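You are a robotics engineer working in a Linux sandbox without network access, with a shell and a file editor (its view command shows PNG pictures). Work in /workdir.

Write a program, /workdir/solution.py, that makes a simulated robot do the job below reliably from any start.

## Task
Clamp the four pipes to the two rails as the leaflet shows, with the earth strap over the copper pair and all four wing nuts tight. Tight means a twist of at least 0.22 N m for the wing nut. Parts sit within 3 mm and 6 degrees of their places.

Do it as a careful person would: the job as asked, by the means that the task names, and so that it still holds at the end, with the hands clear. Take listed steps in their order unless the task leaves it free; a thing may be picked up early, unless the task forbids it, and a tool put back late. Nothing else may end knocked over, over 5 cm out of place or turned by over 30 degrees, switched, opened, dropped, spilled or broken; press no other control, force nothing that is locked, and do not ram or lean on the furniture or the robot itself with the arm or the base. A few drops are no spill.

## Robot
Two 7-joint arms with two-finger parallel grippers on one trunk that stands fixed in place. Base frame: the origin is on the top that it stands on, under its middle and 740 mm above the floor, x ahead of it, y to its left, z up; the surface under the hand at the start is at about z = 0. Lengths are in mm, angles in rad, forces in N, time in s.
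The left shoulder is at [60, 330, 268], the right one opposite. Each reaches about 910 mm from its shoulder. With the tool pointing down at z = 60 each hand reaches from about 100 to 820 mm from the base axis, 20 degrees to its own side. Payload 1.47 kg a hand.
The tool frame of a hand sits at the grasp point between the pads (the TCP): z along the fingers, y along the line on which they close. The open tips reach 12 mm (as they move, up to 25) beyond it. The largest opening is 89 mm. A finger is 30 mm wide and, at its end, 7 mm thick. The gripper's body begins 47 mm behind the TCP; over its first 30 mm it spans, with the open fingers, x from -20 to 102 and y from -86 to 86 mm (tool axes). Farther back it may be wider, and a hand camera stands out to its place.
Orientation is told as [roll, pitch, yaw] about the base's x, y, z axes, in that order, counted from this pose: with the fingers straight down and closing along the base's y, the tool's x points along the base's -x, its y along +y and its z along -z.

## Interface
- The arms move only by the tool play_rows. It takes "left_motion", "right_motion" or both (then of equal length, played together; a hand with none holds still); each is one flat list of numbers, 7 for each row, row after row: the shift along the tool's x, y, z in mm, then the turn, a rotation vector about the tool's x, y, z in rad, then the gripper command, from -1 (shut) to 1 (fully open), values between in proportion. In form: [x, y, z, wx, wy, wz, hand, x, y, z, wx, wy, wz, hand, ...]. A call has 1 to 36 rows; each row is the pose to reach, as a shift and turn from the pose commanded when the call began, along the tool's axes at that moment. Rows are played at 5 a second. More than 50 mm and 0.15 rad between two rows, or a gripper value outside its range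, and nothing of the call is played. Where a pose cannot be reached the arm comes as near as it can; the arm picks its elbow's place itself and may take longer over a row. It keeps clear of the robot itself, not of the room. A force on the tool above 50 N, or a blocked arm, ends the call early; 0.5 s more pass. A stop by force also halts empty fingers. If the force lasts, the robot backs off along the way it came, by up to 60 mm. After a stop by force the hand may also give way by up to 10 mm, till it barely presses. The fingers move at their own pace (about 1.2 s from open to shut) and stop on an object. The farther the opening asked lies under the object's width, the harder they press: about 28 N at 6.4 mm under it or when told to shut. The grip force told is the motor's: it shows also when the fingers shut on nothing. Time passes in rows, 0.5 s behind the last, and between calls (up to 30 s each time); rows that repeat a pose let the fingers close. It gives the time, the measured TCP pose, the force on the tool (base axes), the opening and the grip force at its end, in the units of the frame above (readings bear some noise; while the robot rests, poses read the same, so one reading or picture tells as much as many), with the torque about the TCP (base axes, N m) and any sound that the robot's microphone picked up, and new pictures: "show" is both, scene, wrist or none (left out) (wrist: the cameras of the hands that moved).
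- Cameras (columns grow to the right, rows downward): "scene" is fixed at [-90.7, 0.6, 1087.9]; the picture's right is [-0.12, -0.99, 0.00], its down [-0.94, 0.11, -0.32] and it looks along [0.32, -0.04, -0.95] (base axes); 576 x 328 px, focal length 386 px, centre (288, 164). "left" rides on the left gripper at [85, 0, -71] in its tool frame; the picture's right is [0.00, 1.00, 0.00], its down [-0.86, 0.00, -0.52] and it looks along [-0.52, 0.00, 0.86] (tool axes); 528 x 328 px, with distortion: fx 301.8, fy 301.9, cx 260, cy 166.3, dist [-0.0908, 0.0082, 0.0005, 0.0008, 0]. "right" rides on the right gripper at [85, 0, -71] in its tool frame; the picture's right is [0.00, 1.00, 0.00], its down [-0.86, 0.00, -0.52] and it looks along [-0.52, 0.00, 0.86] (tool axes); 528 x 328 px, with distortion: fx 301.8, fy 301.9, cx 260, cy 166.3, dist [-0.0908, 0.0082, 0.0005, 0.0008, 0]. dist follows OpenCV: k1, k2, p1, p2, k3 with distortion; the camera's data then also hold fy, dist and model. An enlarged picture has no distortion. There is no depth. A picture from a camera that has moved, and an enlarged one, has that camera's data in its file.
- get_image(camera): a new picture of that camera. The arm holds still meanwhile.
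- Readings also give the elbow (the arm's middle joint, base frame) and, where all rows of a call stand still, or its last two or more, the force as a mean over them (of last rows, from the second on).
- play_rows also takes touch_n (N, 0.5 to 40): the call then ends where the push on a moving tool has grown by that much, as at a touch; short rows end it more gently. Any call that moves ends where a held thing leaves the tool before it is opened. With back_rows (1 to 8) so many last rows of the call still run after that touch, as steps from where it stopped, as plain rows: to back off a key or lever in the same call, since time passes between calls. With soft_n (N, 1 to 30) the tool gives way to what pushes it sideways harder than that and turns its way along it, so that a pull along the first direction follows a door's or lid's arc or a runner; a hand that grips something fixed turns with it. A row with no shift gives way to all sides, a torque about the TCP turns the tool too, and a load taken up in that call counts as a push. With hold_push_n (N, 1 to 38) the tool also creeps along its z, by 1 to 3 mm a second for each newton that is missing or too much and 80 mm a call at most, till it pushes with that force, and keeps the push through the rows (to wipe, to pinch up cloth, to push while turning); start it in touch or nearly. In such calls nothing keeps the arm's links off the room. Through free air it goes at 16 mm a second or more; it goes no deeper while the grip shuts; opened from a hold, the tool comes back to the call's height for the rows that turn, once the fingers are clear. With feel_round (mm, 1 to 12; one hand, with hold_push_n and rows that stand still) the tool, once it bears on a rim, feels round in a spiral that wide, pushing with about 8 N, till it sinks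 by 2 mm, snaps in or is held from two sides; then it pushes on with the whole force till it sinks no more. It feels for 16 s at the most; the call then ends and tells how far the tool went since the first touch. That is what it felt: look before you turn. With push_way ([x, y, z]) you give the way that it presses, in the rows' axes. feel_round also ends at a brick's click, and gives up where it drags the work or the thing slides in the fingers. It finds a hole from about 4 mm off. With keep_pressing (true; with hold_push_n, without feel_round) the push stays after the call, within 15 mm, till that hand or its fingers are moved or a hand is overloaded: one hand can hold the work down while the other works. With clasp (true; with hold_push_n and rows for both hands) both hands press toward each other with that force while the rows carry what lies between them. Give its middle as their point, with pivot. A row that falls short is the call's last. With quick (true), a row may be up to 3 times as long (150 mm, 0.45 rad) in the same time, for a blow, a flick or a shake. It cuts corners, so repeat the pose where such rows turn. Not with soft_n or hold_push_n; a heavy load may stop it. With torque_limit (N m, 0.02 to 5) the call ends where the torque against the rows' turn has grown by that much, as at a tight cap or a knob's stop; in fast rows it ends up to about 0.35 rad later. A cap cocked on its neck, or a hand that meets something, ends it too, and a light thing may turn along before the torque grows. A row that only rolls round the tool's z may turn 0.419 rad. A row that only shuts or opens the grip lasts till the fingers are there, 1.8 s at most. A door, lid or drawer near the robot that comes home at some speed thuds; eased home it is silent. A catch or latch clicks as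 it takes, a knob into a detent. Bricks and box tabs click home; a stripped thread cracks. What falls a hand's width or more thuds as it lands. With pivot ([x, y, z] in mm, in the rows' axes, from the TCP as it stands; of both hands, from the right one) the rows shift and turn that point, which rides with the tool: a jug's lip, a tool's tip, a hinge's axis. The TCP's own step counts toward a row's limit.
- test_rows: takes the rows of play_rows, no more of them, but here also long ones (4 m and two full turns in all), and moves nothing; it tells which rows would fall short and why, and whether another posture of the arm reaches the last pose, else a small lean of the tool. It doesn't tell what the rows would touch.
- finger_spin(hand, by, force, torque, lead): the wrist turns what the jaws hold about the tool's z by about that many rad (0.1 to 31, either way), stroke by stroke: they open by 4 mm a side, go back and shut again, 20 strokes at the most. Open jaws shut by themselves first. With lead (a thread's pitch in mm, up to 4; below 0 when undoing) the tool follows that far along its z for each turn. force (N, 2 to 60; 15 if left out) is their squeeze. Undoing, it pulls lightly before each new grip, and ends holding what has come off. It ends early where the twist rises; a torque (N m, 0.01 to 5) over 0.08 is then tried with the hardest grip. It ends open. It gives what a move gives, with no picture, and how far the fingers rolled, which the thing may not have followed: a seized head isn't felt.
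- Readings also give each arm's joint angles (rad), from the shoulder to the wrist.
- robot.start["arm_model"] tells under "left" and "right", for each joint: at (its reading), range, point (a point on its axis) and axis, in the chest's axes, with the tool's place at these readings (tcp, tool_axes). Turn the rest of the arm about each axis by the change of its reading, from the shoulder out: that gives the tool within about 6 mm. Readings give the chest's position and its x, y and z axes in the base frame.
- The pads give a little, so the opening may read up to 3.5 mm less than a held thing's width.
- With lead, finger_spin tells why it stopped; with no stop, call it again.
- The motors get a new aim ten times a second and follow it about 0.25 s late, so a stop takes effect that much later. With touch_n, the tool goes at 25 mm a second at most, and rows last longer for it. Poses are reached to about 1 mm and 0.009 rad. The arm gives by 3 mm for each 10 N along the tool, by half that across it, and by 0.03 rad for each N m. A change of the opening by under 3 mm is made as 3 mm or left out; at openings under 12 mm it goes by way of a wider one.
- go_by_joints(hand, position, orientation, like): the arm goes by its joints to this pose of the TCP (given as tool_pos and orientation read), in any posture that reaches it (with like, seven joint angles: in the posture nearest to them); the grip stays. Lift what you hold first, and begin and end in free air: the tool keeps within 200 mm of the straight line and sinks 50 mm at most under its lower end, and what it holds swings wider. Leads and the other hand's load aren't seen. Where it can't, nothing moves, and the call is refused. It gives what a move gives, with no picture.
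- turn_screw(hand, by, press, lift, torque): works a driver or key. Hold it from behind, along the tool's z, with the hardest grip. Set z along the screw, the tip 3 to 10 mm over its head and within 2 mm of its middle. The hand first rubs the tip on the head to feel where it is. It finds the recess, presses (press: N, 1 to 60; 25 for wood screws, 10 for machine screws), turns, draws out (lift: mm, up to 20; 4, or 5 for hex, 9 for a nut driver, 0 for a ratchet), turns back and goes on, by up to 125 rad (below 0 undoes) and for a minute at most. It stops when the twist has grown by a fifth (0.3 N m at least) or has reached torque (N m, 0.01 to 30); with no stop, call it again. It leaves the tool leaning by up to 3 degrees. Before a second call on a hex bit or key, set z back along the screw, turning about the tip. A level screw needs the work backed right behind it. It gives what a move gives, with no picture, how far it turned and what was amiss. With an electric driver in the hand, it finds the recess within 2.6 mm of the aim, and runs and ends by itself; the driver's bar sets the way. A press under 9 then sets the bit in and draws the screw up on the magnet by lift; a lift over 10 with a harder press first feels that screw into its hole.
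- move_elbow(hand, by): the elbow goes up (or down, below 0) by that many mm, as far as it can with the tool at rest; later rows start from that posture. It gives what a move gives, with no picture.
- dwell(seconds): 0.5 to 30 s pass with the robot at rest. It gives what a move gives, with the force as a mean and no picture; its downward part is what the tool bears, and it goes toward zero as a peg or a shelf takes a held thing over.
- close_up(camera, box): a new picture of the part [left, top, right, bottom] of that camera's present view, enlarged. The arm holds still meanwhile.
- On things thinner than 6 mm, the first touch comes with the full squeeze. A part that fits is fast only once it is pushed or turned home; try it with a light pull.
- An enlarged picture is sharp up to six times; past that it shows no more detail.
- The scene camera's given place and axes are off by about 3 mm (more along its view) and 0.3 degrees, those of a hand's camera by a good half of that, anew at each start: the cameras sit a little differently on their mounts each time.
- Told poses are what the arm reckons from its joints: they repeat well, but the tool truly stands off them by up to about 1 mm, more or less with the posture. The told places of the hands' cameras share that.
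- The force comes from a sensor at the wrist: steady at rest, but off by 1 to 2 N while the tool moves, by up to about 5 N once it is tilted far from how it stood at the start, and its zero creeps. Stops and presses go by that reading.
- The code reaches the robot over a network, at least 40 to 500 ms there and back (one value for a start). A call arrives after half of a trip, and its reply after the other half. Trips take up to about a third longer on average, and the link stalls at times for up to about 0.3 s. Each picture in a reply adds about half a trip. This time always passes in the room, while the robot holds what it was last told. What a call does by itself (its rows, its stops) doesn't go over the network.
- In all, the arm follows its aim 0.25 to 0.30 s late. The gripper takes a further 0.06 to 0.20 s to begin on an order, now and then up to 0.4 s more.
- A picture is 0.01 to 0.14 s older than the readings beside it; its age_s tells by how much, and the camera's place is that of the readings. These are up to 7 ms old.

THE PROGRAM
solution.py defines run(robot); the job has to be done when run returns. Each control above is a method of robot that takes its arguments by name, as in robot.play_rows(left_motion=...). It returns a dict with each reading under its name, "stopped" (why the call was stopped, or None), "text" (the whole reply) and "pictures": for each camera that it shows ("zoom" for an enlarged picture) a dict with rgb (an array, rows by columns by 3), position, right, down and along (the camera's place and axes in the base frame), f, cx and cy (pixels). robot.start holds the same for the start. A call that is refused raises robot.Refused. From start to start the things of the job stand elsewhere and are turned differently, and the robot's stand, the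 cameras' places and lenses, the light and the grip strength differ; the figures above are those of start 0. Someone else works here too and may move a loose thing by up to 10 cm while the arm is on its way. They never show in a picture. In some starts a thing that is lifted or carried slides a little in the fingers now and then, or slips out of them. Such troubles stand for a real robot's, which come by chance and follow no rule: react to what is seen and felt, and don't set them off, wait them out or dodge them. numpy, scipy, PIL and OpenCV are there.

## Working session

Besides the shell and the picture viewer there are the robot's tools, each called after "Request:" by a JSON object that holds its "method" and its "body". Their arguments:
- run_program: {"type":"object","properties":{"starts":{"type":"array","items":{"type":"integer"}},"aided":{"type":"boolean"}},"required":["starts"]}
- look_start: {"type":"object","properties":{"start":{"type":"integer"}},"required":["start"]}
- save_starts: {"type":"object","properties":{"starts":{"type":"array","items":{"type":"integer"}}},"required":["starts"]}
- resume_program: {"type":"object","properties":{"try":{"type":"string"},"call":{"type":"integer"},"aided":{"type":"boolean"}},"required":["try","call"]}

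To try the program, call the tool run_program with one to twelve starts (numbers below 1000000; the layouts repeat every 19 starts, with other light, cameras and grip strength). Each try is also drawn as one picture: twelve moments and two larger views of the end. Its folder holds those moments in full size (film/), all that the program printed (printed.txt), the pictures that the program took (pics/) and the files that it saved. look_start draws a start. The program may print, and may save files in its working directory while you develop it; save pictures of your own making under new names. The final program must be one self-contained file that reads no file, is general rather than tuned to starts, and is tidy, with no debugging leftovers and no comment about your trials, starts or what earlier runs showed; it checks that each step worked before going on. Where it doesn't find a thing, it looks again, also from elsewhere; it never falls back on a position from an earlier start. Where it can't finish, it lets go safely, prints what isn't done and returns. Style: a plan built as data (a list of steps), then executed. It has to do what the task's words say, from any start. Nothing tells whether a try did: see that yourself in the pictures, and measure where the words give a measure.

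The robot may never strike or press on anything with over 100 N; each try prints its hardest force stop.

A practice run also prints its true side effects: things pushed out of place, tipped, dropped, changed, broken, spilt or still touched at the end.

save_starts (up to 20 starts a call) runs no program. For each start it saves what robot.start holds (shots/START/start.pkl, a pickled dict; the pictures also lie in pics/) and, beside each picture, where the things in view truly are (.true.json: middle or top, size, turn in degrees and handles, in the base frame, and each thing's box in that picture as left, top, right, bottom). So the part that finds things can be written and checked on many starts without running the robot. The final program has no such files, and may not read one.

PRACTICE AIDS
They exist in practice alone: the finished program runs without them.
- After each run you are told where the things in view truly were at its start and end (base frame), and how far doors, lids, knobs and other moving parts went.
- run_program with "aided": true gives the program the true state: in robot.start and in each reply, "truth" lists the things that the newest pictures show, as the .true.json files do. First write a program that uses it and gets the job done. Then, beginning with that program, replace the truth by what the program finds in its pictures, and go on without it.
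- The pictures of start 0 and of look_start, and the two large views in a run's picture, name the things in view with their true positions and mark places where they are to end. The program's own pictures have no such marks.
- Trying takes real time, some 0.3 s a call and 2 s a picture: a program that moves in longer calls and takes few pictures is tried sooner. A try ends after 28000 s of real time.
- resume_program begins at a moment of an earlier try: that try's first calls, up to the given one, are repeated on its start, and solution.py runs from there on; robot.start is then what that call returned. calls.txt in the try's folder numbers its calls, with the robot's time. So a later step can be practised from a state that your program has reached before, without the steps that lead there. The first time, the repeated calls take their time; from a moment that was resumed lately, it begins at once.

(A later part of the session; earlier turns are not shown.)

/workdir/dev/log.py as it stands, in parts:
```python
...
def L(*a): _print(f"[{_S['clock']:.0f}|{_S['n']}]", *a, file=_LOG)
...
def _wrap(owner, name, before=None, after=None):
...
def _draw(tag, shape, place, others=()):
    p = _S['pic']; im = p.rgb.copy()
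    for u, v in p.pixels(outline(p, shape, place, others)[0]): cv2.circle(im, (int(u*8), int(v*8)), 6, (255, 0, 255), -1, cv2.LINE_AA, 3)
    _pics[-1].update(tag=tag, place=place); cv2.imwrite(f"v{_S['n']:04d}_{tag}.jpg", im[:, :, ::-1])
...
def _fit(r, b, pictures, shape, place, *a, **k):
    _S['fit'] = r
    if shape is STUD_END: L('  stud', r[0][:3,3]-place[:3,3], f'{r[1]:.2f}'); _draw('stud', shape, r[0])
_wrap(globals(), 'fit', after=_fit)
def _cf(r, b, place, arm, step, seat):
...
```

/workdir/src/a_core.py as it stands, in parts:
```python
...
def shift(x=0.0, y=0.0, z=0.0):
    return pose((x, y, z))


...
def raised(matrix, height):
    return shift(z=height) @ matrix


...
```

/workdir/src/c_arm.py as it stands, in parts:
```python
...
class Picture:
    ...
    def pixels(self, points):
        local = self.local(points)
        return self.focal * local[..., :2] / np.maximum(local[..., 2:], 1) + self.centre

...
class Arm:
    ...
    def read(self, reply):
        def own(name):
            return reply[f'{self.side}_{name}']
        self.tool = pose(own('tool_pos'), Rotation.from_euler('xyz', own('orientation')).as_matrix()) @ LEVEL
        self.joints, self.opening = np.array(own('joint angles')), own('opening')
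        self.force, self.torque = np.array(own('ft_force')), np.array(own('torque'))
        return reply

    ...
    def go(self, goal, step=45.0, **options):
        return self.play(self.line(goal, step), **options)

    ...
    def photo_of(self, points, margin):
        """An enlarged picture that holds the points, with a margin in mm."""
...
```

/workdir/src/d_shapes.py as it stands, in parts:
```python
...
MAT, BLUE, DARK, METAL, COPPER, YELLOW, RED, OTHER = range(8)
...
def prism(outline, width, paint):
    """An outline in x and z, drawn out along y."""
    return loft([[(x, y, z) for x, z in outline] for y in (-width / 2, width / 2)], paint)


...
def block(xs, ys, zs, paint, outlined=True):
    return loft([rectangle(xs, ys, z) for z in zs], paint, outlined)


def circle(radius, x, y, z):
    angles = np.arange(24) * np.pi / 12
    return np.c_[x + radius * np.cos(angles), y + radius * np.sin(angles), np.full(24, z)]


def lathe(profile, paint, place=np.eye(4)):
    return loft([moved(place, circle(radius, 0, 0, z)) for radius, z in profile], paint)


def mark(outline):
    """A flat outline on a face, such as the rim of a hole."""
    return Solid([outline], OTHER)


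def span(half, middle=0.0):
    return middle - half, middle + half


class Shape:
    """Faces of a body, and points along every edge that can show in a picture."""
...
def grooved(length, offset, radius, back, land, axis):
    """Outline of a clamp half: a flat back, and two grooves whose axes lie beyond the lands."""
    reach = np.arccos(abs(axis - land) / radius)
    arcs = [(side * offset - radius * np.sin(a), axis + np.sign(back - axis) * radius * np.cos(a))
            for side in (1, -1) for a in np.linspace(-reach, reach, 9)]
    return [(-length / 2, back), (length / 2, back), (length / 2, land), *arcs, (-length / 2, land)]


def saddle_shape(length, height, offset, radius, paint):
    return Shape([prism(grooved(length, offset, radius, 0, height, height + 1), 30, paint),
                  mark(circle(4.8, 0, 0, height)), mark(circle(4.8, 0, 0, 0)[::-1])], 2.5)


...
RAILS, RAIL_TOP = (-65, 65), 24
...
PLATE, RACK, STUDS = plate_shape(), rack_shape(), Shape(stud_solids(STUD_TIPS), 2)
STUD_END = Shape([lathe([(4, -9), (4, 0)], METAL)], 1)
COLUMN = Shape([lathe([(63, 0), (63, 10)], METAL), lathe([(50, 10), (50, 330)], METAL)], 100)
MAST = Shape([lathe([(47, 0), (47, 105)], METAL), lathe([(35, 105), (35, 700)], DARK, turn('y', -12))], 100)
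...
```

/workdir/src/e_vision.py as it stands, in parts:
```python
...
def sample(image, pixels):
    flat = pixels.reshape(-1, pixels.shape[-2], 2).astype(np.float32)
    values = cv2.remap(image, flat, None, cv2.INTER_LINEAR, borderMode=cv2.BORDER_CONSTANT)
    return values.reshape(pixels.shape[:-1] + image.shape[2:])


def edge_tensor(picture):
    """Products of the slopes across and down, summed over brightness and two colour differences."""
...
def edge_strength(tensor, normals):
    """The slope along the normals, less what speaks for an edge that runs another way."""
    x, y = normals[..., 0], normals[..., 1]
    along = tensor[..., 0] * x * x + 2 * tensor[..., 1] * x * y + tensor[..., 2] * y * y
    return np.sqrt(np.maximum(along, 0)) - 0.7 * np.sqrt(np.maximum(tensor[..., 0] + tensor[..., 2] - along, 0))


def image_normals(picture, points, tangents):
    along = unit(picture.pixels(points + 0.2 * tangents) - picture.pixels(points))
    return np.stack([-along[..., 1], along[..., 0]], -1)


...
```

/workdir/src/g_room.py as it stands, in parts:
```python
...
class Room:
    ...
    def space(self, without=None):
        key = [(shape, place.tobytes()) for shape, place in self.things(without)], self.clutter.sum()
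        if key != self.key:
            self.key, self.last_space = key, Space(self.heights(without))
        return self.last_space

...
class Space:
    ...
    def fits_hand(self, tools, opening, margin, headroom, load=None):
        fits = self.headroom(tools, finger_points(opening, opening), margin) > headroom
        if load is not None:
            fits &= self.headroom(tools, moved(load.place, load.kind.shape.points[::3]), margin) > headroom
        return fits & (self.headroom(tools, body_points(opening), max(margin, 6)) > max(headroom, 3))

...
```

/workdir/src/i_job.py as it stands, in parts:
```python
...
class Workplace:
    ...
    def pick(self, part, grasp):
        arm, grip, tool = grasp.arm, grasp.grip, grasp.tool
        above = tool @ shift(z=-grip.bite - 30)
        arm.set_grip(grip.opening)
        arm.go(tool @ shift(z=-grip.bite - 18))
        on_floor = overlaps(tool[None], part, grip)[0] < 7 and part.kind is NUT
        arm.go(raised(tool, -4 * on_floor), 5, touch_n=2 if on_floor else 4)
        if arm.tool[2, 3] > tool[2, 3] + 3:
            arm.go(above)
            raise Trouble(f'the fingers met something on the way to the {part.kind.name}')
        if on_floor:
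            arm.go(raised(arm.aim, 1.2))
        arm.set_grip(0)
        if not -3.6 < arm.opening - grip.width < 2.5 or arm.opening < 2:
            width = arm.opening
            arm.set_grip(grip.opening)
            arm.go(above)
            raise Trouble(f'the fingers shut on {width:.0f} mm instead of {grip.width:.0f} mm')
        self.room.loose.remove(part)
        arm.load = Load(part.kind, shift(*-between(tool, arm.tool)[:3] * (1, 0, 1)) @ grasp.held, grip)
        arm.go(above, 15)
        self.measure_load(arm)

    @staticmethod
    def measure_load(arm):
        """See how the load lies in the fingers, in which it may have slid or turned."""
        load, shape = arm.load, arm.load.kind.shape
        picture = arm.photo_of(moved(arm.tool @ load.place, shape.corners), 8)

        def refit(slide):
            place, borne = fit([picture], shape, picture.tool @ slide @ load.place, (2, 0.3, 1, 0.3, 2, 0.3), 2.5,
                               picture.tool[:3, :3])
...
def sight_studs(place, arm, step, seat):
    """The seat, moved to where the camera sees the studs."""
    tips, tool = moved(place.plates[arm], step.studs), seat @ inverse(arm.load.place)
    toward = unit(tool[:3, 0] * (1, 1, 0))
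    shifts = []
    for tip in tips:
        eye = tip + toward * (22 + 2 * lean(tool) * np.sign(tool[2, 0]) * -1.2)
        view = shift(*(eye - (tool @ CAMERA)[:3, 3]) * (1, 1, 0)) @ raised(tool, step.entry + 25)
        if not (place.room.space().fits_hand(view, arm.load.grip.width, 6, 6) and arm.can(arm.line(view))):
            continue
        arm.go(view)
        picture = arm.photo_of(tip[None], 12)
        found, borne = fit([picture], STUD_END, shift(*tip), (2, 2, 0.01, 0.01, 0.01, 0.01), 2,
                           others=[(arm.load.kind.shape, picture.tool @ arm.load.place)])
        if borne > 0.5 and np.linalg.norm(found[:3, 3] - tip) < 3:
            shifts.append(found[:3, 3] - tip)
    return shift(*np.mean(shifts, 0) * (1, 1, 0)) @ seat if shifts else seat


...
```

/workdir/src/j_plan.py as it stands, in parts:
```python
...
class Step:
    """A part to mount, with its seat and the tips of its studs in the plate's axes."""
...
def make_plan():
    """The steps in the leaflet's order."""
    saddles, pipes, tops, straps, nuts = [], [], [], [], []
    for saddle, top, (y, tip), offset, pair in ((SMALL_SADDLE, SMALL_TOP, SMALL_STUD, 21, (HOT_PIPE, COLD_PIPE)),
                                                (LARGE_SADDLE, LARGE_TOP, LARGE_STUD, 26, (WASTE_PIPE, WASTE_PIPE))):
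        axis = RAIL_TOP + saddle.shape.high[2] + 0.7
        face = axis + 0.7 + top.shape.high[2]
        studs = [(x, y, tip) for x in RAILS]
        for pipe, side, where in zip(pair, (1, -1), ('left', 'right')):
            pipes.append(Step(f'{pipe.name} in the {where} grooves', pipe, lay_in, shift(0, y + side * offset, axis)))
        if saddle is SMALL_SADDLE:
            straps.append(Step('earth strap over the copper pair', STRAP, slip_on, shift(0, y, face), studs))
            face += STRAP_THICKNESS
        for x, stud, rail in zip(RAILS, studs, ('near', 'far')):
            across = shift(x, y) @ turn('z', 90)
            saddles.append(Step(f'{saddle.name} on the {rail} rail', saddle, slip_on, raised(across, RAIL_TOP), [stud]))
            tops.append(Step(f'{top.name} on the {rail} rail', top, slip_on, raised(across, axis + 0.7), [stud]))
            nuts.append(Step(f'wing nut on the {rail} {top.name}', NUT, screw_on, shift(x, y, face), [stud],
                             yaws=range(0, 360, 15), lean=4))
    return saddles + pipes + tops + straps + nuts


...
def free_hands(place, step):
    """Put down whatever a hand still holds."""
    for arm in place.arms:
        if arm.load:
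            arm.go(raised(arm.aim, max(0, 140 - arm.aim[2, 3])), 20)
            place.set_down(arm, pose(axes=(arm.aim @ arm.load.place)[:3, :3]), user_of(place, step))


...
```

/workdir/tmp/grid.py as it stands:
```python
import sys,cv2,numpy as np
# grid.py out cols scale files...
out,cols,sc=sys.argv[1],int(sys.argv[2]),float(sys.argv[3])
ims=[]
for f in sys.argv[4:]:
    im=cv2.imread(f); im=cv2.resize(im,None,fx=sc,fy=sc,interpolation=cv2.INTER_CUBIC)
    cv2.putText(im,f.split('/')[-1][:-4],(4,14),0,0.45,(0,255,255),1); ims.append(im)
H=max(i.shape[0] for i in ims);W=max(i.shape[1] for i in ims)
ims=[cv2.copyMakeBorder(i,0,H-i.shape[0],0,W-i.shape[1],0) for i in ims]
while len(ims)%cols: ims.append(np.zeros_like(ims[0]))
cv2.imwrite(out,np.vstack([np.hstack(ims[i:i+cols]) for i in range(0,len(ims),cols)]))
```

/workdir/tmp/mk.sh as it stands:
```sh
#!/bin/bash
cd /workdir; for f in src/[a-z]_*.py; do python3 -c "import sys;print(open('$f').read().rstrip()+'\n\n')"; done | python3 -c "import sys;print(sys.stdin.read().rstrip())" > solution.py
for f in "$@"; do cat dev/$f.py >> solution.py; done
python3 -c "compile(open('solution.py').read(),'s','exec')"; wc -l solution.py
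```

Request:
{"method": "run_program", "body": {"starts": [10,2], "aided": true}}

```text
start 10: the program ran to its end; ended at 368 s after 332 calls; force stops 0; side effects: pc lower1 is still touched; picture: runs/025_start10/film.png
truly, at the start (base frame, mm): small clamp saddle middle [424.0, -291.0, 11.0], turned 22.0 degrees; small clamp top middle [324.0, -285.0, 11.0], turned -54.0 degrees; hot copper pipe middle [340.0, 153.0, 17.0], turned -90.0 degrees; small clamp top middle [310.0, -393.0, 11.0], turned -138.0 degrees; cold copper pipe middle [340.0, 203.0, 17.0], turned -90.0 degrees; large clamp saddle middle [264.0, -515.0, 14.0], turned 126.0 degrees; large clamp top middle [540.0, -326.0, 13.0], turned -127.0 degrees; waste pipe middle [340.0, 258.0, 22.0], turned -90.0 degrees; large clamp saddle middle [207.0, -379.0, 14.0], turned -131.0 degrees; large clamp top middle [410.0, -421.0, 13.0], turned -86.0 degrees; waste pipe middle [340.0, 319.0, 22.0], turned -90.0 degrees; wing nut middle [488.0, 11.0, 7.0], turned 100.0 degrees; wing nut middle [83.0, -146.0, 7.0], turned 8.0 degrees; wing nut middle [125.0, -59.0, 7.0], turned 17.0 degrees; wing nut middle [460.0, -89.0, 7.0], turned 76.0 degrees; leaflet middle [648.0, -43.0, 133.0], turned -85.0 degrees
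truly, at the end (base frame, mm): small clamp saddle middle [424.0, -291.0, 11.0], turned 22.0 degrees; small clamp top middle [324.0, -285.0, 11.0], turned -54.0 degrees; hot copper pipe middle [340.0, 153.0, 17.0], turned -90.0 degrees; small clamp saddle middle [274.0, 3.0, 71.0], turned -90.0 degrees; small clamp top middle [310.0, -393.0, 11.0], turned -138.0 degrees; cold copper pipe middle [340.0, 203.0, 17.0], turned -90.0 degrees; large clamp saddle middle [264.0, -515.0, 14.0], turned 126.0 degrees; large clamp top middle [540.0, -326.0, 13.0], turned -127.0 degrees; waste pipe middle [340.0, 258.0, 22.0], turned -90.0 degrees; large clamp saddle middle [207.0, -379.0, 14.0], turned -131.0 degrees; large clamp top middle [410.0, -421.0, 13.0], turned -86.0 degrees; waste pipe middle [340.0, 319.0, 22.0], turned -90.0 degrees; wing nut middle [488.0, 11.0, 7.0], turned 100.0 degrees; wing nut middle [83.0, -146.0, 7.0], turned 8.0 degrees; wing nut middle [125.0, -59.0, 7.0], turned 17.0 degrees; wing nut middle [460.0, -89.0, 7.0], turned 76.0 degrees
small saddle on the near rail: the small saddle doesn't sit right
small saddle on the near rail: the left hand doesn't get to the seat
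small saddle on the near rail: the small saddle doesn't sit right
small saddle on the near rail: the right hand doesn't get to the seat
small saddle on the near rail: the small saddle doesn't sit right
small saddle on the near rail: the left hand doesn't get to the seat
small saddle on the near rail: the small saddle doesn't sit right
small saddle on the near rail: the left hand doesn't get to the seat
small saddle on the near rail: the small saddle doesn't sit right
small saddle on the near rail: the right hand doesn't get to the seat
stopped: gave up after 10 attempts
not done: small saddle on the near rail; small saddle on the far rail; large saddle on the near rail; large saddle on the far rail; hot pipe in the left grooves; cold pipe in the right grooves; waste pipe in the left grooves; waste pipe in the right grooves; small top on the near rail; small top on the far rail; large top on the near rail; large top on the far rail; earth strap over the copper pair; wing nut on the near small top; wing nut on the far small top; wing nut on the near large top; wing nut on the far large top
end 367.3 332

start 2: the program ran to its end; ended at 323 s after 304 calls; force stops 0; side effects: none; picture: runs/025_start2/film.png
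truly, at the start (base frame, mm): small clamp saddle middle [153.0, 9.0, 11.0], turned 77.0 degrees; small clamp top middle [540.0, -45.0, 11.0], turned -38.0 degrees; hot copper pipe middle [340.0, 403.0, 17.0], turned -90.0 degrees; small clamp saddle middle [219.0, -183.0, 11.0], turned -22.0 degrees; small clamp top middle [286.0, -32.0, 11.0], turned 51.0 degrees; cold copper pipe middle [340.0, 453.0, 17.0], turned -90.0 degrees; large clamp saddle middle [441.0, -56.0, 14.0], turned 108.0 degrees; large clamp top middle [610.0, -132.0, 13.0], turned -8.0 degrees; waste pipe middle [340.0, 508.0, 22.0], turned -90.0 degrees; large clamp saddle middle [309.0, -302.0, 14.0], turned -31.0 degrees; large clamp top middle [426.0, -242.0, 13.0], turned 120.0 degrees; waste pipe middle [340.0, 569.0, 22.0], turned -90.0 degrees; earth strap middle [141.0, 485.0, 10.0], turned -66.0 degrees; wing nut middle [170.0, 112.0, 7.0], turned 152.0 degrees; wing nut middle [109.0, 167.0, 7.0], turned 28.0 degrees; wing nut middle [191.0, 257.0, 7.0], turned -173.0 degrees
truly, at the end (base frame, mm): small clamp saddle middle [153.0, 9.0, 11.0], turned 77.0 degrees; small clamp top middle [540.0, -45.0, 11.0], turned -38.0 degrees; hot copper pipe middle [340.0, 403.0, 17.0], turned -90.0 degrees; small clamp saddle middle [275.0, 252.0, 32.0], turned -90.0 degrees; small clamp top middle [286.0, -32.0, 11.0], turned 51.0 degrees; cold copper pipe middle [340.0, 453.0, 17.0], turned -90.0 degrees; large clamp saddle middle [441.0, -56.0, 14.0], turned 108.0 degrees; large clamp top middle [610.0, -132.0, 13.0], turned -8.0 degrees; waste pipe middle [340.0, 508.0, 22.0], turned -90.0 degrees; large clamp saddle middle [309.0, -302.0, 14.0], turned -31.0 degrees; large clamp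 top middle [426.0, -242.0, 13.0], turned 120.0 degrees; waste pipe middle [340.0, 569.0, 22.0], turned -90.0 degrees; earth strap middle [141.0, 485.0, 10.0], turned -66.0 degrees; wing nut middle [191.0, 257.0, 7.0], turned -173.0 degrees; connector channel middle [170.0, -785.0, 12.0], turned -92.0 degrees; lock bolt middle [212.0, -566.0, 32.0], turned -90.0 degrees
small saddle on the near rail: the small saddle doesn't sit right
small saddle on the near rail: the left hand doesn't get to the seat
small saddle on the near rail: the small saddle doesn't sit right
small saddle on the near rail: the left hand doesn't get to the seat
small saddle on the near rail: the small saddle doesn't sit right
small saddle on the near rail: the small saddle doesn't sit right
small saddle on the near rail: the small saddle doesn't sit right
small saddle on the near rail: the small saddle doesn't sit right
small saddle on the near rail: the small saddle doesn't sit right
small saddle on the near rail: the small saddle doesn't sit right
stopped: gave up after 10 attempts
not done: small saddle on the near rail; small saddle on the far rail; large saddle on the near rail; large saddle on the far rail; hot pipe in the left grooves; cold pipe in the right grooves; waste pipe in the left grooves; waste pipe in the right grooves; small top on the near rail; small top on the far rail; large top on the near rail; large top on the far rail; earth strap over the copper pair; wing nut on the near small top; wing nut on the far small top; wing nut on the near large top; wing nut on the far large top
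end 322.5 304
```

```bash
cd /workdir; head -60 runs/025_start2/log.txt | cut -c1-330; ls runs/025_start2 | head -30; python3 tmp/grid.py tmp/g.png 3 1 $(ls runs/025_start2/v*.jpg | head -9)
```

```text
[61|44] cal right [ 0.2 -0.5 -1.3  0.1  0.   0. ] [340.1 189.8   0.1] b0 l180
[80|54] cal left [ 0.1  0.2  0.1 -0.   0.   0. ] [340.7 190.7   0. ] b0 l180
[80|54] survey cold pipe [340. 454.] 0.92; earth strap [140. 485.] 0.89; hot pipe [340. 404.] 0.91; large saddle [ 309. -304.] 0.97; large saddle [441. -58.] 0.88; large top [ 610. -134.] 0.89; large top [ 426. -245.] 0.81; large top [515. 283.] 0.56; large top [543. 137.] 0.48; small saddle [154.   9.] 0.89; small saddle [ 219.
[83|57] inspect small saddle [ 219.2 -183.    11.1] moved [-0.2  2.5  0.1] q0.91 up1.00 true [ 0.2 -0.   0.1] y-22.0 t0
[83|58] PICK small saddle left w 30.0 [ 219.2 -183.    32.7] b-22 l0 cost 1.8 direct
[88|61]     play l {'touch_n': 4} [ 219.6 -183.3   32.7] F [ 0.  -0.2  0.2] Tz 0.01 w 45.6 q7 0.894 
[91|64]   load [ 0.1  0.1 -0.1  0.1 -0.2  0.1] borne 0.89 w30.0 true [-0.1 -0.1 -0.2] y-22.0 t0
[96|70]   stud [-0.  -0.2 -0. ] 0.64
[96|71]   load [ 0.2 -0.  -0.2  0.  -0.1 -0. ] borne 0.91 w30.0 true [ 0.   0.4 -0.5] y-90.0 t0
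[98|72]   lineup [-0.1  0.  -0.4 -0.1  0.  -0. ] over 59.9
[101|73]     play l {'touch_n': 4} [275.4 252.4  53.7] F [ 0.1 -0.1  0. ] Tz 0.0 w 30.0 q7 -1.211 
[101|73]   seated -3.0 [ 0.1 -0.1  0. ]
[104|78] PRINT small saddle on the near rail: the small saddle doesn't sit right
[106|81] inspect small saddle [275.5 252.8  31.8] moved [-0.   0.1 -0. ] q0.81 up1.00 true [ 0.5  0.8 -0.2] y-90.0 t0
[106|82] PICK small saddle left w 30.0 [275.5 252.8  53.5] b-90 l0 cost 2.5 direct
[111|85]     play l {'touch_n': 4} [275.9 252.7  53.9] F [0.2 0.1 0.2] Tz 0.0 w 45.6 q7 -1.227 
[114|88]   load [ 0.2  0.  -0.   0.  -0.4  0. ] borne 0.91 w30.0 true [-0.3  0.8  0.5] y-90.0 t0
[114|89]   NO WAY left [275.7 252.9 153.2] b-90 l1
[114|90]   NO WAY left [275.6 252.7 153.2] b90 l1
[114|90] PRINT small saddle on the near rail: the left hand doesn't get to the seat
[122|95]     play l {'touch_n': 3} [ 320.3 -150.3   32.7] F [ 0.1 -0.2  0.6] Tz 0.0 w 30.0 q7 -1.014 ['stopped in row 15 (left hand): the force on the tool changed by as much as was asked; the ']
[124|97] SET DOWN [ 320.3 -150.2   11. ]
[126|100] inspect small saddle [ 320.3 -150.    11. ] moved [0.  0.2 0. ] q0.92 up1.00 true [0.3 1.  0. ] y-120.0 t0
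[126|101] PICK small saddle left w 30.0 [ 318.8 -152.7   32.6] b-120 l10 cost 2.8 direct
[131|104]     play l {'touch_n': 4} [ 318.6 -152.2   32.7] F [0.1 0.1 0.1] Tz 0.01 w 45.6 q7 -0.838 
[134|107]   load [-0.2  0.  -0.1 -0.   0.   0.1] borne 0.88 w30.0 true [1.  1.1 0.7] y-120.0 t0
[137|113]   stud [-0.6 -0.4 -0. ] 0.85
[137|114]   load [ 0.  -0.  -0.2 -0.  -0.1 -0.1] borne 0.87 w30.0 true [-0.   1.1  0.7] y-90.0 t0
[139|115]   lineup [-0.4 -0.5  0.2  0.2  0.1 -0.1] over 60.4
[143|116]     play l {'touch_n': 4} [275.4 250.5  54. ] F [ 0.1 -0.3 -0.2] Tz 0.01 w 30.0 q7 -0.913 
[143|116]   seated -3.2 [ 0.1 -0.3 -0.2]
[146|121] PRINT small saddle on the near rail: the small saddle doesn't sit right
[148|124] inspect small saddle [275.  253.   31.7] moved [-0.2  0.4 -0.2] q0.79 up1.00 true [ 0.   1.  -0.3] y-90.0 t0
[148|125] PICK small saddle left w 30.0 [275.  250.   53.3] b-90 l10 cost 2.9 direct
[153|128]     play l {'touch_n': 4} [274.6 249.8  53.4] F [ 0.4 -0.2  0.2] Tz 0.02 w 45.6 q7 -0.899 
[156|131]   load [-0.3 -0.  -0.1  0.  -0.1  0.1] borne 0.90 w30.0 true [-0.1  1.1  0.1] y-90.0 t1
[156|132]   NO WAY left [275.7 250.  153.2] b-90 l10
[156|133]   NO WAY left [275.6 255.6 153.2] b90 l10
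[156|133] PRINT small saddle on the near rail: the left hand doesn't get to the seat
[164|138]     play l {'touch_n': 3} [ 317.4 -151.4   32.8] F [ 0.1 -0.4  0.6] Tz 0.01 w 30.0 q7 -1.267 ['stopped in row 14 (left hand): the force on the tool changed by as much as was asked; the ']
[166|140] SET DOWN [ 319.9 -149.9   11. ]
[183|150] inspect small saddle [ 318.6 -150.4   11. ] moved [-1.3 -0.5 -0. ] q0.91 up1.00 true [-0.4 -0.4 -0. ] y-150.0 t0
[183|151] PICK small saddle right w 30.0 [ 318.6 -150.4   32.8] b30 l0 cost 2.0 direct
[188|154]     play r {'touch_n': 4} [ 318.9 -150.2   32.6] F [0.2 0.8 0.1] Tz 0.01 w 45.6 q7 0.07 
[190|157]   load [-0.4  0.3 -0.2  0.   0.3 -0.1] borne 0.89 w30.0 true [-1.  -0.5 -0.5] y-150.0 t0
[194|163]   stud [-0.1  0.2 -0. ] 0.49
[194|164]   load [ 0.2 -0.   0.2  0.  -0.2 -0. ] borne 0.88 w30.0 true [-0.2 -1.1 -0.8] y-90.0 t0
[196|165]   lineup [-0.2 -0.3 -0.3  0.2 -0.  -0.1] over 60.0
[200|166]     play r {'touch_n': 4} [275.2 252.8  54.4] F [0.6 0.7 0. ] Tz 0.01 w 30.0 q7 -0.332 
[200|166]   seated -2.2 [0.6 0.7 0. ]
[203|171] PRINT small saddle on the near rail: the small saddle doesn't sit right
[205|174] inspect small saddle [274.7 251.8  31.1] moved [-0.2 -0.3 -0.2] q0.79 up1.00 true [-0.3 -0.2 -0.9] y-90.0 t0
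[205|175] PICK small saddle right w 30.0 [274.7 251.8  52.9] b90 l0 cost 2.8 direct
[210|178]     play r {'touch_n': 4} [275.1 252.   53.3] F [ 0.2  0.3 -0.1] Tz 0.0 w 45.6 q7 -0.346 
[213|181]   load [ 0.2  0.2  0.9  0.  -0.4  0.1] borne 0.89 w30.0 true [-0.2 -0.5 -0.4] y-90.0 t0
[217|189]   stud [-0.2  0.2 -0. ] 0.41
[217|190]   load [ 0.1  0.1  0.1  0.1 -0.1  0. ] borne 0.90 w30.0 true [-0.7 -0.9 -0.7] y-90.0 t0
[220|191]   lineup [-0.6 -0.  -0.1  0.1 -0.   0.1] over 60.2
[224|192]     play r {'touch_n': 4} [275.3 251.3  53.2] F [-0.3  0.9  0. ] Tz -0.01 w 30.0 q7 -0.326 
[224|192]   seated -2.8 [-0.3  0.9  0. ]
calls.txt
film
film.png
log.txt
pics
pics.pkl
printed.txt
solution.py
v0057_insp.jpg
v0064_load.jpg
v0070_stud.jpg
v0071_load.jpg
v0081_insp.jpg
v0088_load.jpg
v0100_insp.jpg
v0107_load.jpg
v0113_stud.jpg
v0114_load.jpg
v0124_insp.jpg
v0131_load.jpg
v0150_insp.jpg
v0157_load.jpg
v0163_stud.jpg
v0164_load.jpg
v0174_insp.jpg
v0181_load.jpg
v0189_stud.jpg
v0190_load.jpg
v0200_insp.jpg
v0207_load.jpg
```

View /workdir/tmp/g.png

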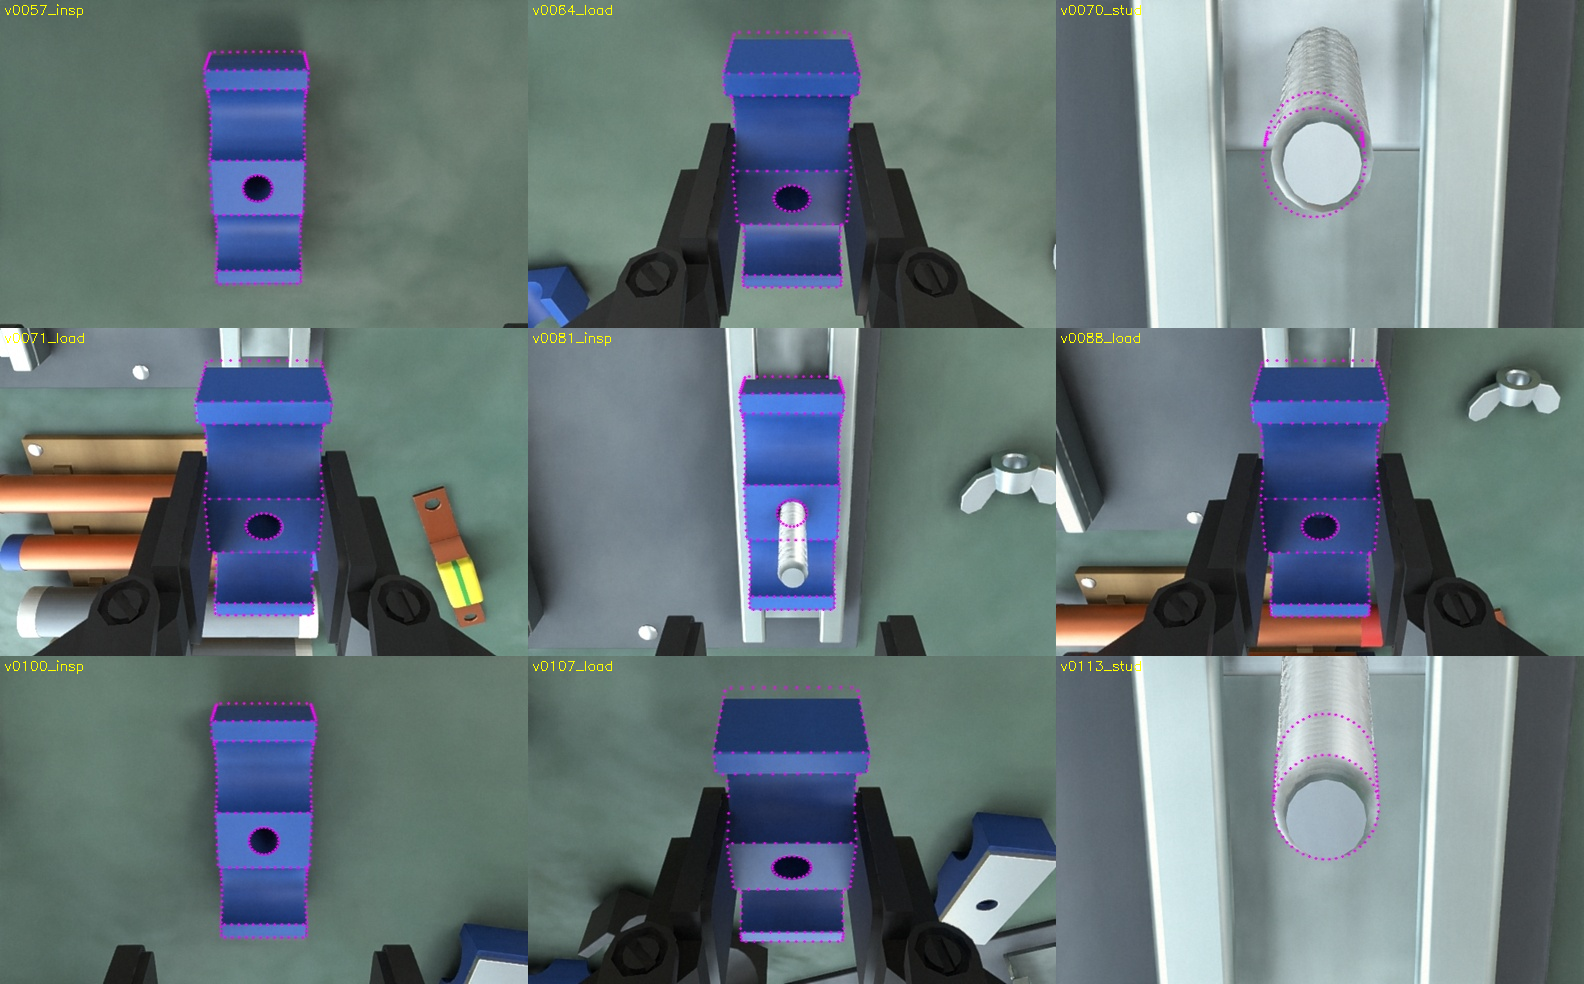

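```bash
cd /workdir; cat > tmp/sub.py <<'E'
def sub(f,a,b,n=1):
    f='/workdir/'+f;s=open(f).read(); assert a in s,(f,a); open(f,'w').write(s.replace(a,b) if n==0 else s.replace(a,b,n))
def between_(f,a,b,new):
    f='/workdir/'+f;s=open(f).read();i=s.index(a);j=s.index(b,i+1) if b else len(s);open(f,'w').write(s[:i]+new+s[j:])
E
python3 - <<'E'
exec(open('/workdir/tmp/sub.py').read())
sub('src/d_shapes.py','''    return Shape([prism(grooved(length, offset, radius, 0, height, height + 1), 30, paint),
''','''    return Shape([prism(grooved(length, offset, radius, KEY_DEPTH, height, height + 1), 30, paint),
                  block(span(length / 2 - 10), span(10), (0, KEY_DEPTH), paint, outlined=False),
''')
sub('src/d_shapes.py','''def saddle_shape''','''KEY_DEPTH = 3


def saddle_shape''')
sub('src/d_shapes.py','''STUD_END = Shape([lathe([(4, -9), (4, 0)], METAL)], 1)
''','')
sub('src/j_plan.py','axis = RAIL_TOP + saddle','axis = RAIL_TOP - KEY_DEPTH + saddle')
sub('src/j_plan.py','''            saddles.append(Step(f'{saddle.name} on the {rail} rail', saddle, slip_on, raised(across, RAIL_TOP), [stud]))
''','''            saddles.append(Step(f'{saddle.name} on the {rail} rail', saddle, slip_on,
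                                raised(across, RAIL_TOP - KEY_DEPTH), [stud]))
''')
s=open('/workdir/src/e_vision.py').read().rstrip()+'''


def find_stud_end(picture, tip):
    """The middle of the flat end of a stud near this point, and the share of its rim that shows."""
    offsets = np.array([(x, y, 0) for x, y in product(np.arange(-3.5, 3.51, 0.125), repeat=2)])
    tensor, trusts = edge_tensor(picture), []
    for radius, z in ((3.15, 0), (4, -0.9)):
        rim = circle(radius, 0, 0, z)
        normals = image_normals(picture, tip + rim, np.cross(rim, (0, 0, 1)) / radius)
        strength = edge_strength(sample(tensor, picture.pixels(tip + offsets[:, None] + rim)), normals).clip(0)
        trusts.append((strength / (strength + 4 * picture.grain)).mean(1))
    best = np.argmax(trusts[0] + 0.4 * trusts[1])
    return tip + offsets[best], trusts[0][best]
'''
open('/workdir/src/e_vision.py','w').write(s)
between_('src/i_job.py','        picture = arm.photo_of(tip[None], 12)','    return shift(*np.mean','''        found, shown = find_stud_end(arm.photo_of(tip[None], 12), tip)
        if shown > 0.35:
            shifts.append(found - tip)
''')
sub('src/i_job.py','''        arm.go(above, 15)
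        self.measure_load(arm)
''','''        arm.go(above, 15)
        self.lift_clear(arm)
        self.measure_load(arm)

    def lift_clear(self, arm):
        """Raise the hand until it and its load are free of the things below."""
        tools = np.array([raised(arm.aim, height) for height in range(0, 100, 10)])
        first = np.argmax(self.room.space().fits_hand(tools, round(arm.opening), 6, 10, arm.load))
        if first:
            arm.go(tools[first], 15)
''')
sub('src/j_plan.py','arm.go(raised(arm.aim, max(0, 140 - arm.aim[2, 3])), 20)','place.lift_clear(arm)')
between_('dev/log.py','    if shape is STUD_END',"_wrap(globals(), 'fit'",'''STUD_END = Shape([mark(circle(3.15, 0, 0, 0)), block((0, 1), span(1), (-30, -29), OTHER, False)], 1)
def _st(r, b, picture, tip): L('  stud', r[0]-tip, f'{r[1]:.2f}'); _draw('stud', STUD_END, shift(*r[0]))
_wrap(globals(), 'find_stud_end', after=_st)
''')
E
tmp/mk.sh log; grep -E "seated|lineup" runs/025_start10/log.txt | head
```

```text
1925 solution.py
[108|81]   lineup [-0.7  0.2 -0.  -0.1 -0.1 -0. ] over 60.3
[114|83]   seated -0.5 [-1.4  0.1  0.3]
[159|128]   lineup [ 0.1  0.4 -0.4  0.  -0.1 -0. ] over 59.9
[163|132]   lineup [ 0.9 -0.1 -0.2  0.  -0.1 -0. ] over 60.1
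[167|136]   lineup [-0.6 -0.1 -0.4 -0.2  0.4 -0.1] over 59.9
[171|140]   lineup [ 0.6 -0.  -0.2 -0.   0.   0.1] over 60.1
[175|144]   lineup [ 0.   0.6 -0.3 -0.1  0.   0.1] over 60.0
[179|148]   lineup [ 0.5  0.4 -0.3 -0.   0.1 -0.4] over 60.0
[182|152]   lineup [ 0.3  0.5  0.3  0.2 -0.2  0.3] over 60.6
[187|153]   seated -2.6 [-0.5 -0.5  0.2]
```

Request:
{"method": "run_program", "body": {"starts": [10,2], "aided": true}}

```text
start 10: the program ran to its end; ended at 666 s after 599 calls; force stops 0; side effects: none; picture: runs/026_start10/film.png
truly, at the start (base frame, mm): small clamp saddle middle [424.0, -291.0, 11.0], turned 22.0 degrees; small clamp top middle [324.0, -285.0, 11.0], turned -54.0 degrees; hot copper pipe middle [340.0, 153.0, 17.0], turned -90.0 degrees; small clamp top middle [310.0, -393.0, 11.0], turned -138.0 degrees; cold copper pipe middle [340.0, 203.0, 17.0], turned -90.0 degrees; large clamp saddle middle [264.0, -515.0, 14.0], turned 126.0 degrees; large clamp top middle [540.0, -326.0, 13.0], turned -127.0 degrees; waste pipe middle [340.0, 258.0, 22.0], turned -90.0 degrees; large clamp saddle middle [207.0, -379.0, 14.0], turned -131.0 degrees; large clamp top middle [410.0, -421.0, 13.0], turned -86.0 degrees; waste pipe middle [340.0, 319.0, 22.0], turned -90.0 degrees; wing nut middle [488.0, 11.0, 7.0], turned 100.0 degrees; wing nut middle [83.0, -146.0, 7.0], turned 8.0 degrees; wing nut middle [125.0, -59.0, 7.0], turned 17.0 degrees; wing nut middle [460.0, -89.0, 7.0], turned 76.0 degrees; leaflet middle [648.0, -43.0, 133.0], turned -85.0 degrees
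truly, at the end (base frame, mm): small clamp saddle middle [404.0, 2.0, 32.0], turned 90.0 degrees; small clamp top middle [405.0, 2.0, 54.0], turned 90.0 degrees; hot copper pipe middle [340.0, 23.0, 43.0], turned -90.0 degrees; cold copper pipe middle [341.0, -19.0, 43.0], turned -90.0 degrees; large clamp saddle middle [275.0, -116.0, 35.0], turned -90.0 degrees; large clamp top middle [406.0, -116.0, 61.0], turned 90.0 degrees; waste pipe middle [341.0, -142.0, 48.0], turned -90.0 degrees; large clamp saddle middle [406.0, -116.0, 35.0], turned 90.0 degrees; large clamp top middle [274.0, -117.0, 61.0], turned 90.0 degrees; waste pipe middle [340.0, -90.0, 48.0], turned -90.0 degrees; earth strap middle [340.0, 3.0, 74.0], turned 0.0 degrees; wing nut middle [488.0, 11.0, 7.0], turned 100.0 degrees; wing nut middle [512.0, -305.0, 11.0], turned 61.0 degrees; wing nut middle [169.0, 95.0, 11.0], turned -60.0 degrees; wing nut middle [460.0, -89.0, 7.0], turned 76.0 degrees; lock bolt middle [212.0, -764.0, 32.0], turned -90.0 degrees
small top on the near rail: the right hand doesn't get to the seat
wing nut on the near small top: the wing nut isn't where it was seen
wing nut on the near small top: the wing nut isn't where it was seen
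wing nut on the near small top: the wing nut isn't where it was seen
wing nut on the near small top: the wing nut isn't where it was seen
wing nut on the near small top: the wing nut isn't where it was seen
wing nut on the near small top: the wing nut isn't where it was seen
wing nut on the near small top: the wing nut isn't where it was seen
wing nut on the near small top: the wing nut isn't where it was seen
stopped: gave up after 10 attempts
not done: wing nut on the near small top; wing nut on the far small top; wing nut on the near large top; wing nut on the far large top
end 665.9 599

start 2: the program ran to its end; ended at 752 s after 605 calls; force stops 0; side effects: none; picture: runs/026_start2/film.png
truly, at the start (base frame, mm): small clamp saddle middle [153.0, 9.0, 11.0], turned 77.0 degrees; small clamp top middle [540.0, -45.0, 11.0], turned -38.0 degrees; hot copper pipe middle [340.0, 403.0, 17.0], turned -90.0 degrees; small clamp saddle middle [219.0, -183.0, 11.0], turned -22.0 degrees; small clamp top middle [286.0, -32.0, 11.0], turned 51.0 degrees; cold copper pipe middle [340.0, 453.0, 17.0], turned -90.0 degrees; large clamp saddle middle [441.0, -56.0, 14.0], turned 108.0 degrees; large clamp top middle [610.0, -132.0, 13.0], turned -8.0 degrees; waste pipe middle [340.0, 508.0, 22.0], turned -90.0 degrees; large clamp saddle middle [309.0, -302.0, 14.0], turned -31.0 degrees; large clamp top middle [426.0, -242.0, 13.0], turned 120.0 degrees; waste pipe middle [340.0, 569.0, 22.0], turned -90.0 degrees; earth strap middle [141.0, 485.0, 10.0], turned -66.0 degrees; wing nut middle [170.0, 112.0, 7.0], turned 152.0 degrees; wing nut middle [109.0, 167.0, 7.0], turned 28.0 degrees; wing nut middle [191.0, 257.0, 7.0], turned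 -173.0 degrees
truly, at the end (base frame, mm): small clamp top middle [405.0, 253.0, 54.0], turned -90.0 degrees; hot copper pipe middle [340.0, 273.0, 43.0], turned -90.0 degrees; small clamp top middle [276.0, 252.0, 54.0], turned 90.0 degrees; cold copper pipe middle [340.0, 231.0, 43.0], turned -90.0 degrees; large clamp saddle middle [276.0, 134.0, 35.0], turned 90.0 degrees; large clamp top middle [405.0, 135.0, 61.0], turned 90.0 degrees; waste pipe middle [340.0, 160.0, 48.0], turned -90.0 degrees; large clamp saddle middle [405.0, 135.0, 35.0], turned 90.0 degrees; large clamp top middle [275.0, 134.0, 61.0], turned -90.0 degrees; waste pipe middle [340.0, 108.0, 48.0], turned -90.0 degrees; earth strap middle [341.0, 252.0, 74.0], turned 180.0 degrees; wing nut middle [395.0, -89.0, 11.0], turned 100.0 degrees; connector channel middle [170.0, -785.0, 12.0], turned -92.0 degrees; lock bolt middle [212.0, -566.0, 32.0], turned -90.0 degrees; short splice rail middle [265.0, -700.0, 23.0], turned -93.0 degrees; lock bolt middle [278.0, -566.0, 32.0], turned -90.0 degrees
large saddle on the near rail: the large saddle stays 62 mm over its seat
large saddle on the far rail: the large saddle stays 63 mm over its seat
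wing nut on the near small top: there is no room to put the wing nut down
wing nut on the near small top: the wing nut isn't where it was seen
wing nut on the near small top: the wing nut isn't where it was seen
wing nut on the near small top: the wing nut isn't where it was seen
wing nut on the near small top: the wing nut isn't where it was seen
wing nut on the near small top: the wing nut isn't where it was seen
wing nut on the near small top: the wing nut isn't where it was seen
wing nut on the near small top: the wing nut isn't where it was seen
wing nut on the near small top: the wing nut isn't where it was seen
stopped: gave up after 10 attempts
not done: wing nut on the near small top; wing nut on the far small top; wing nut on the near large top; wing nut on the far large top
end 751.6 605
```

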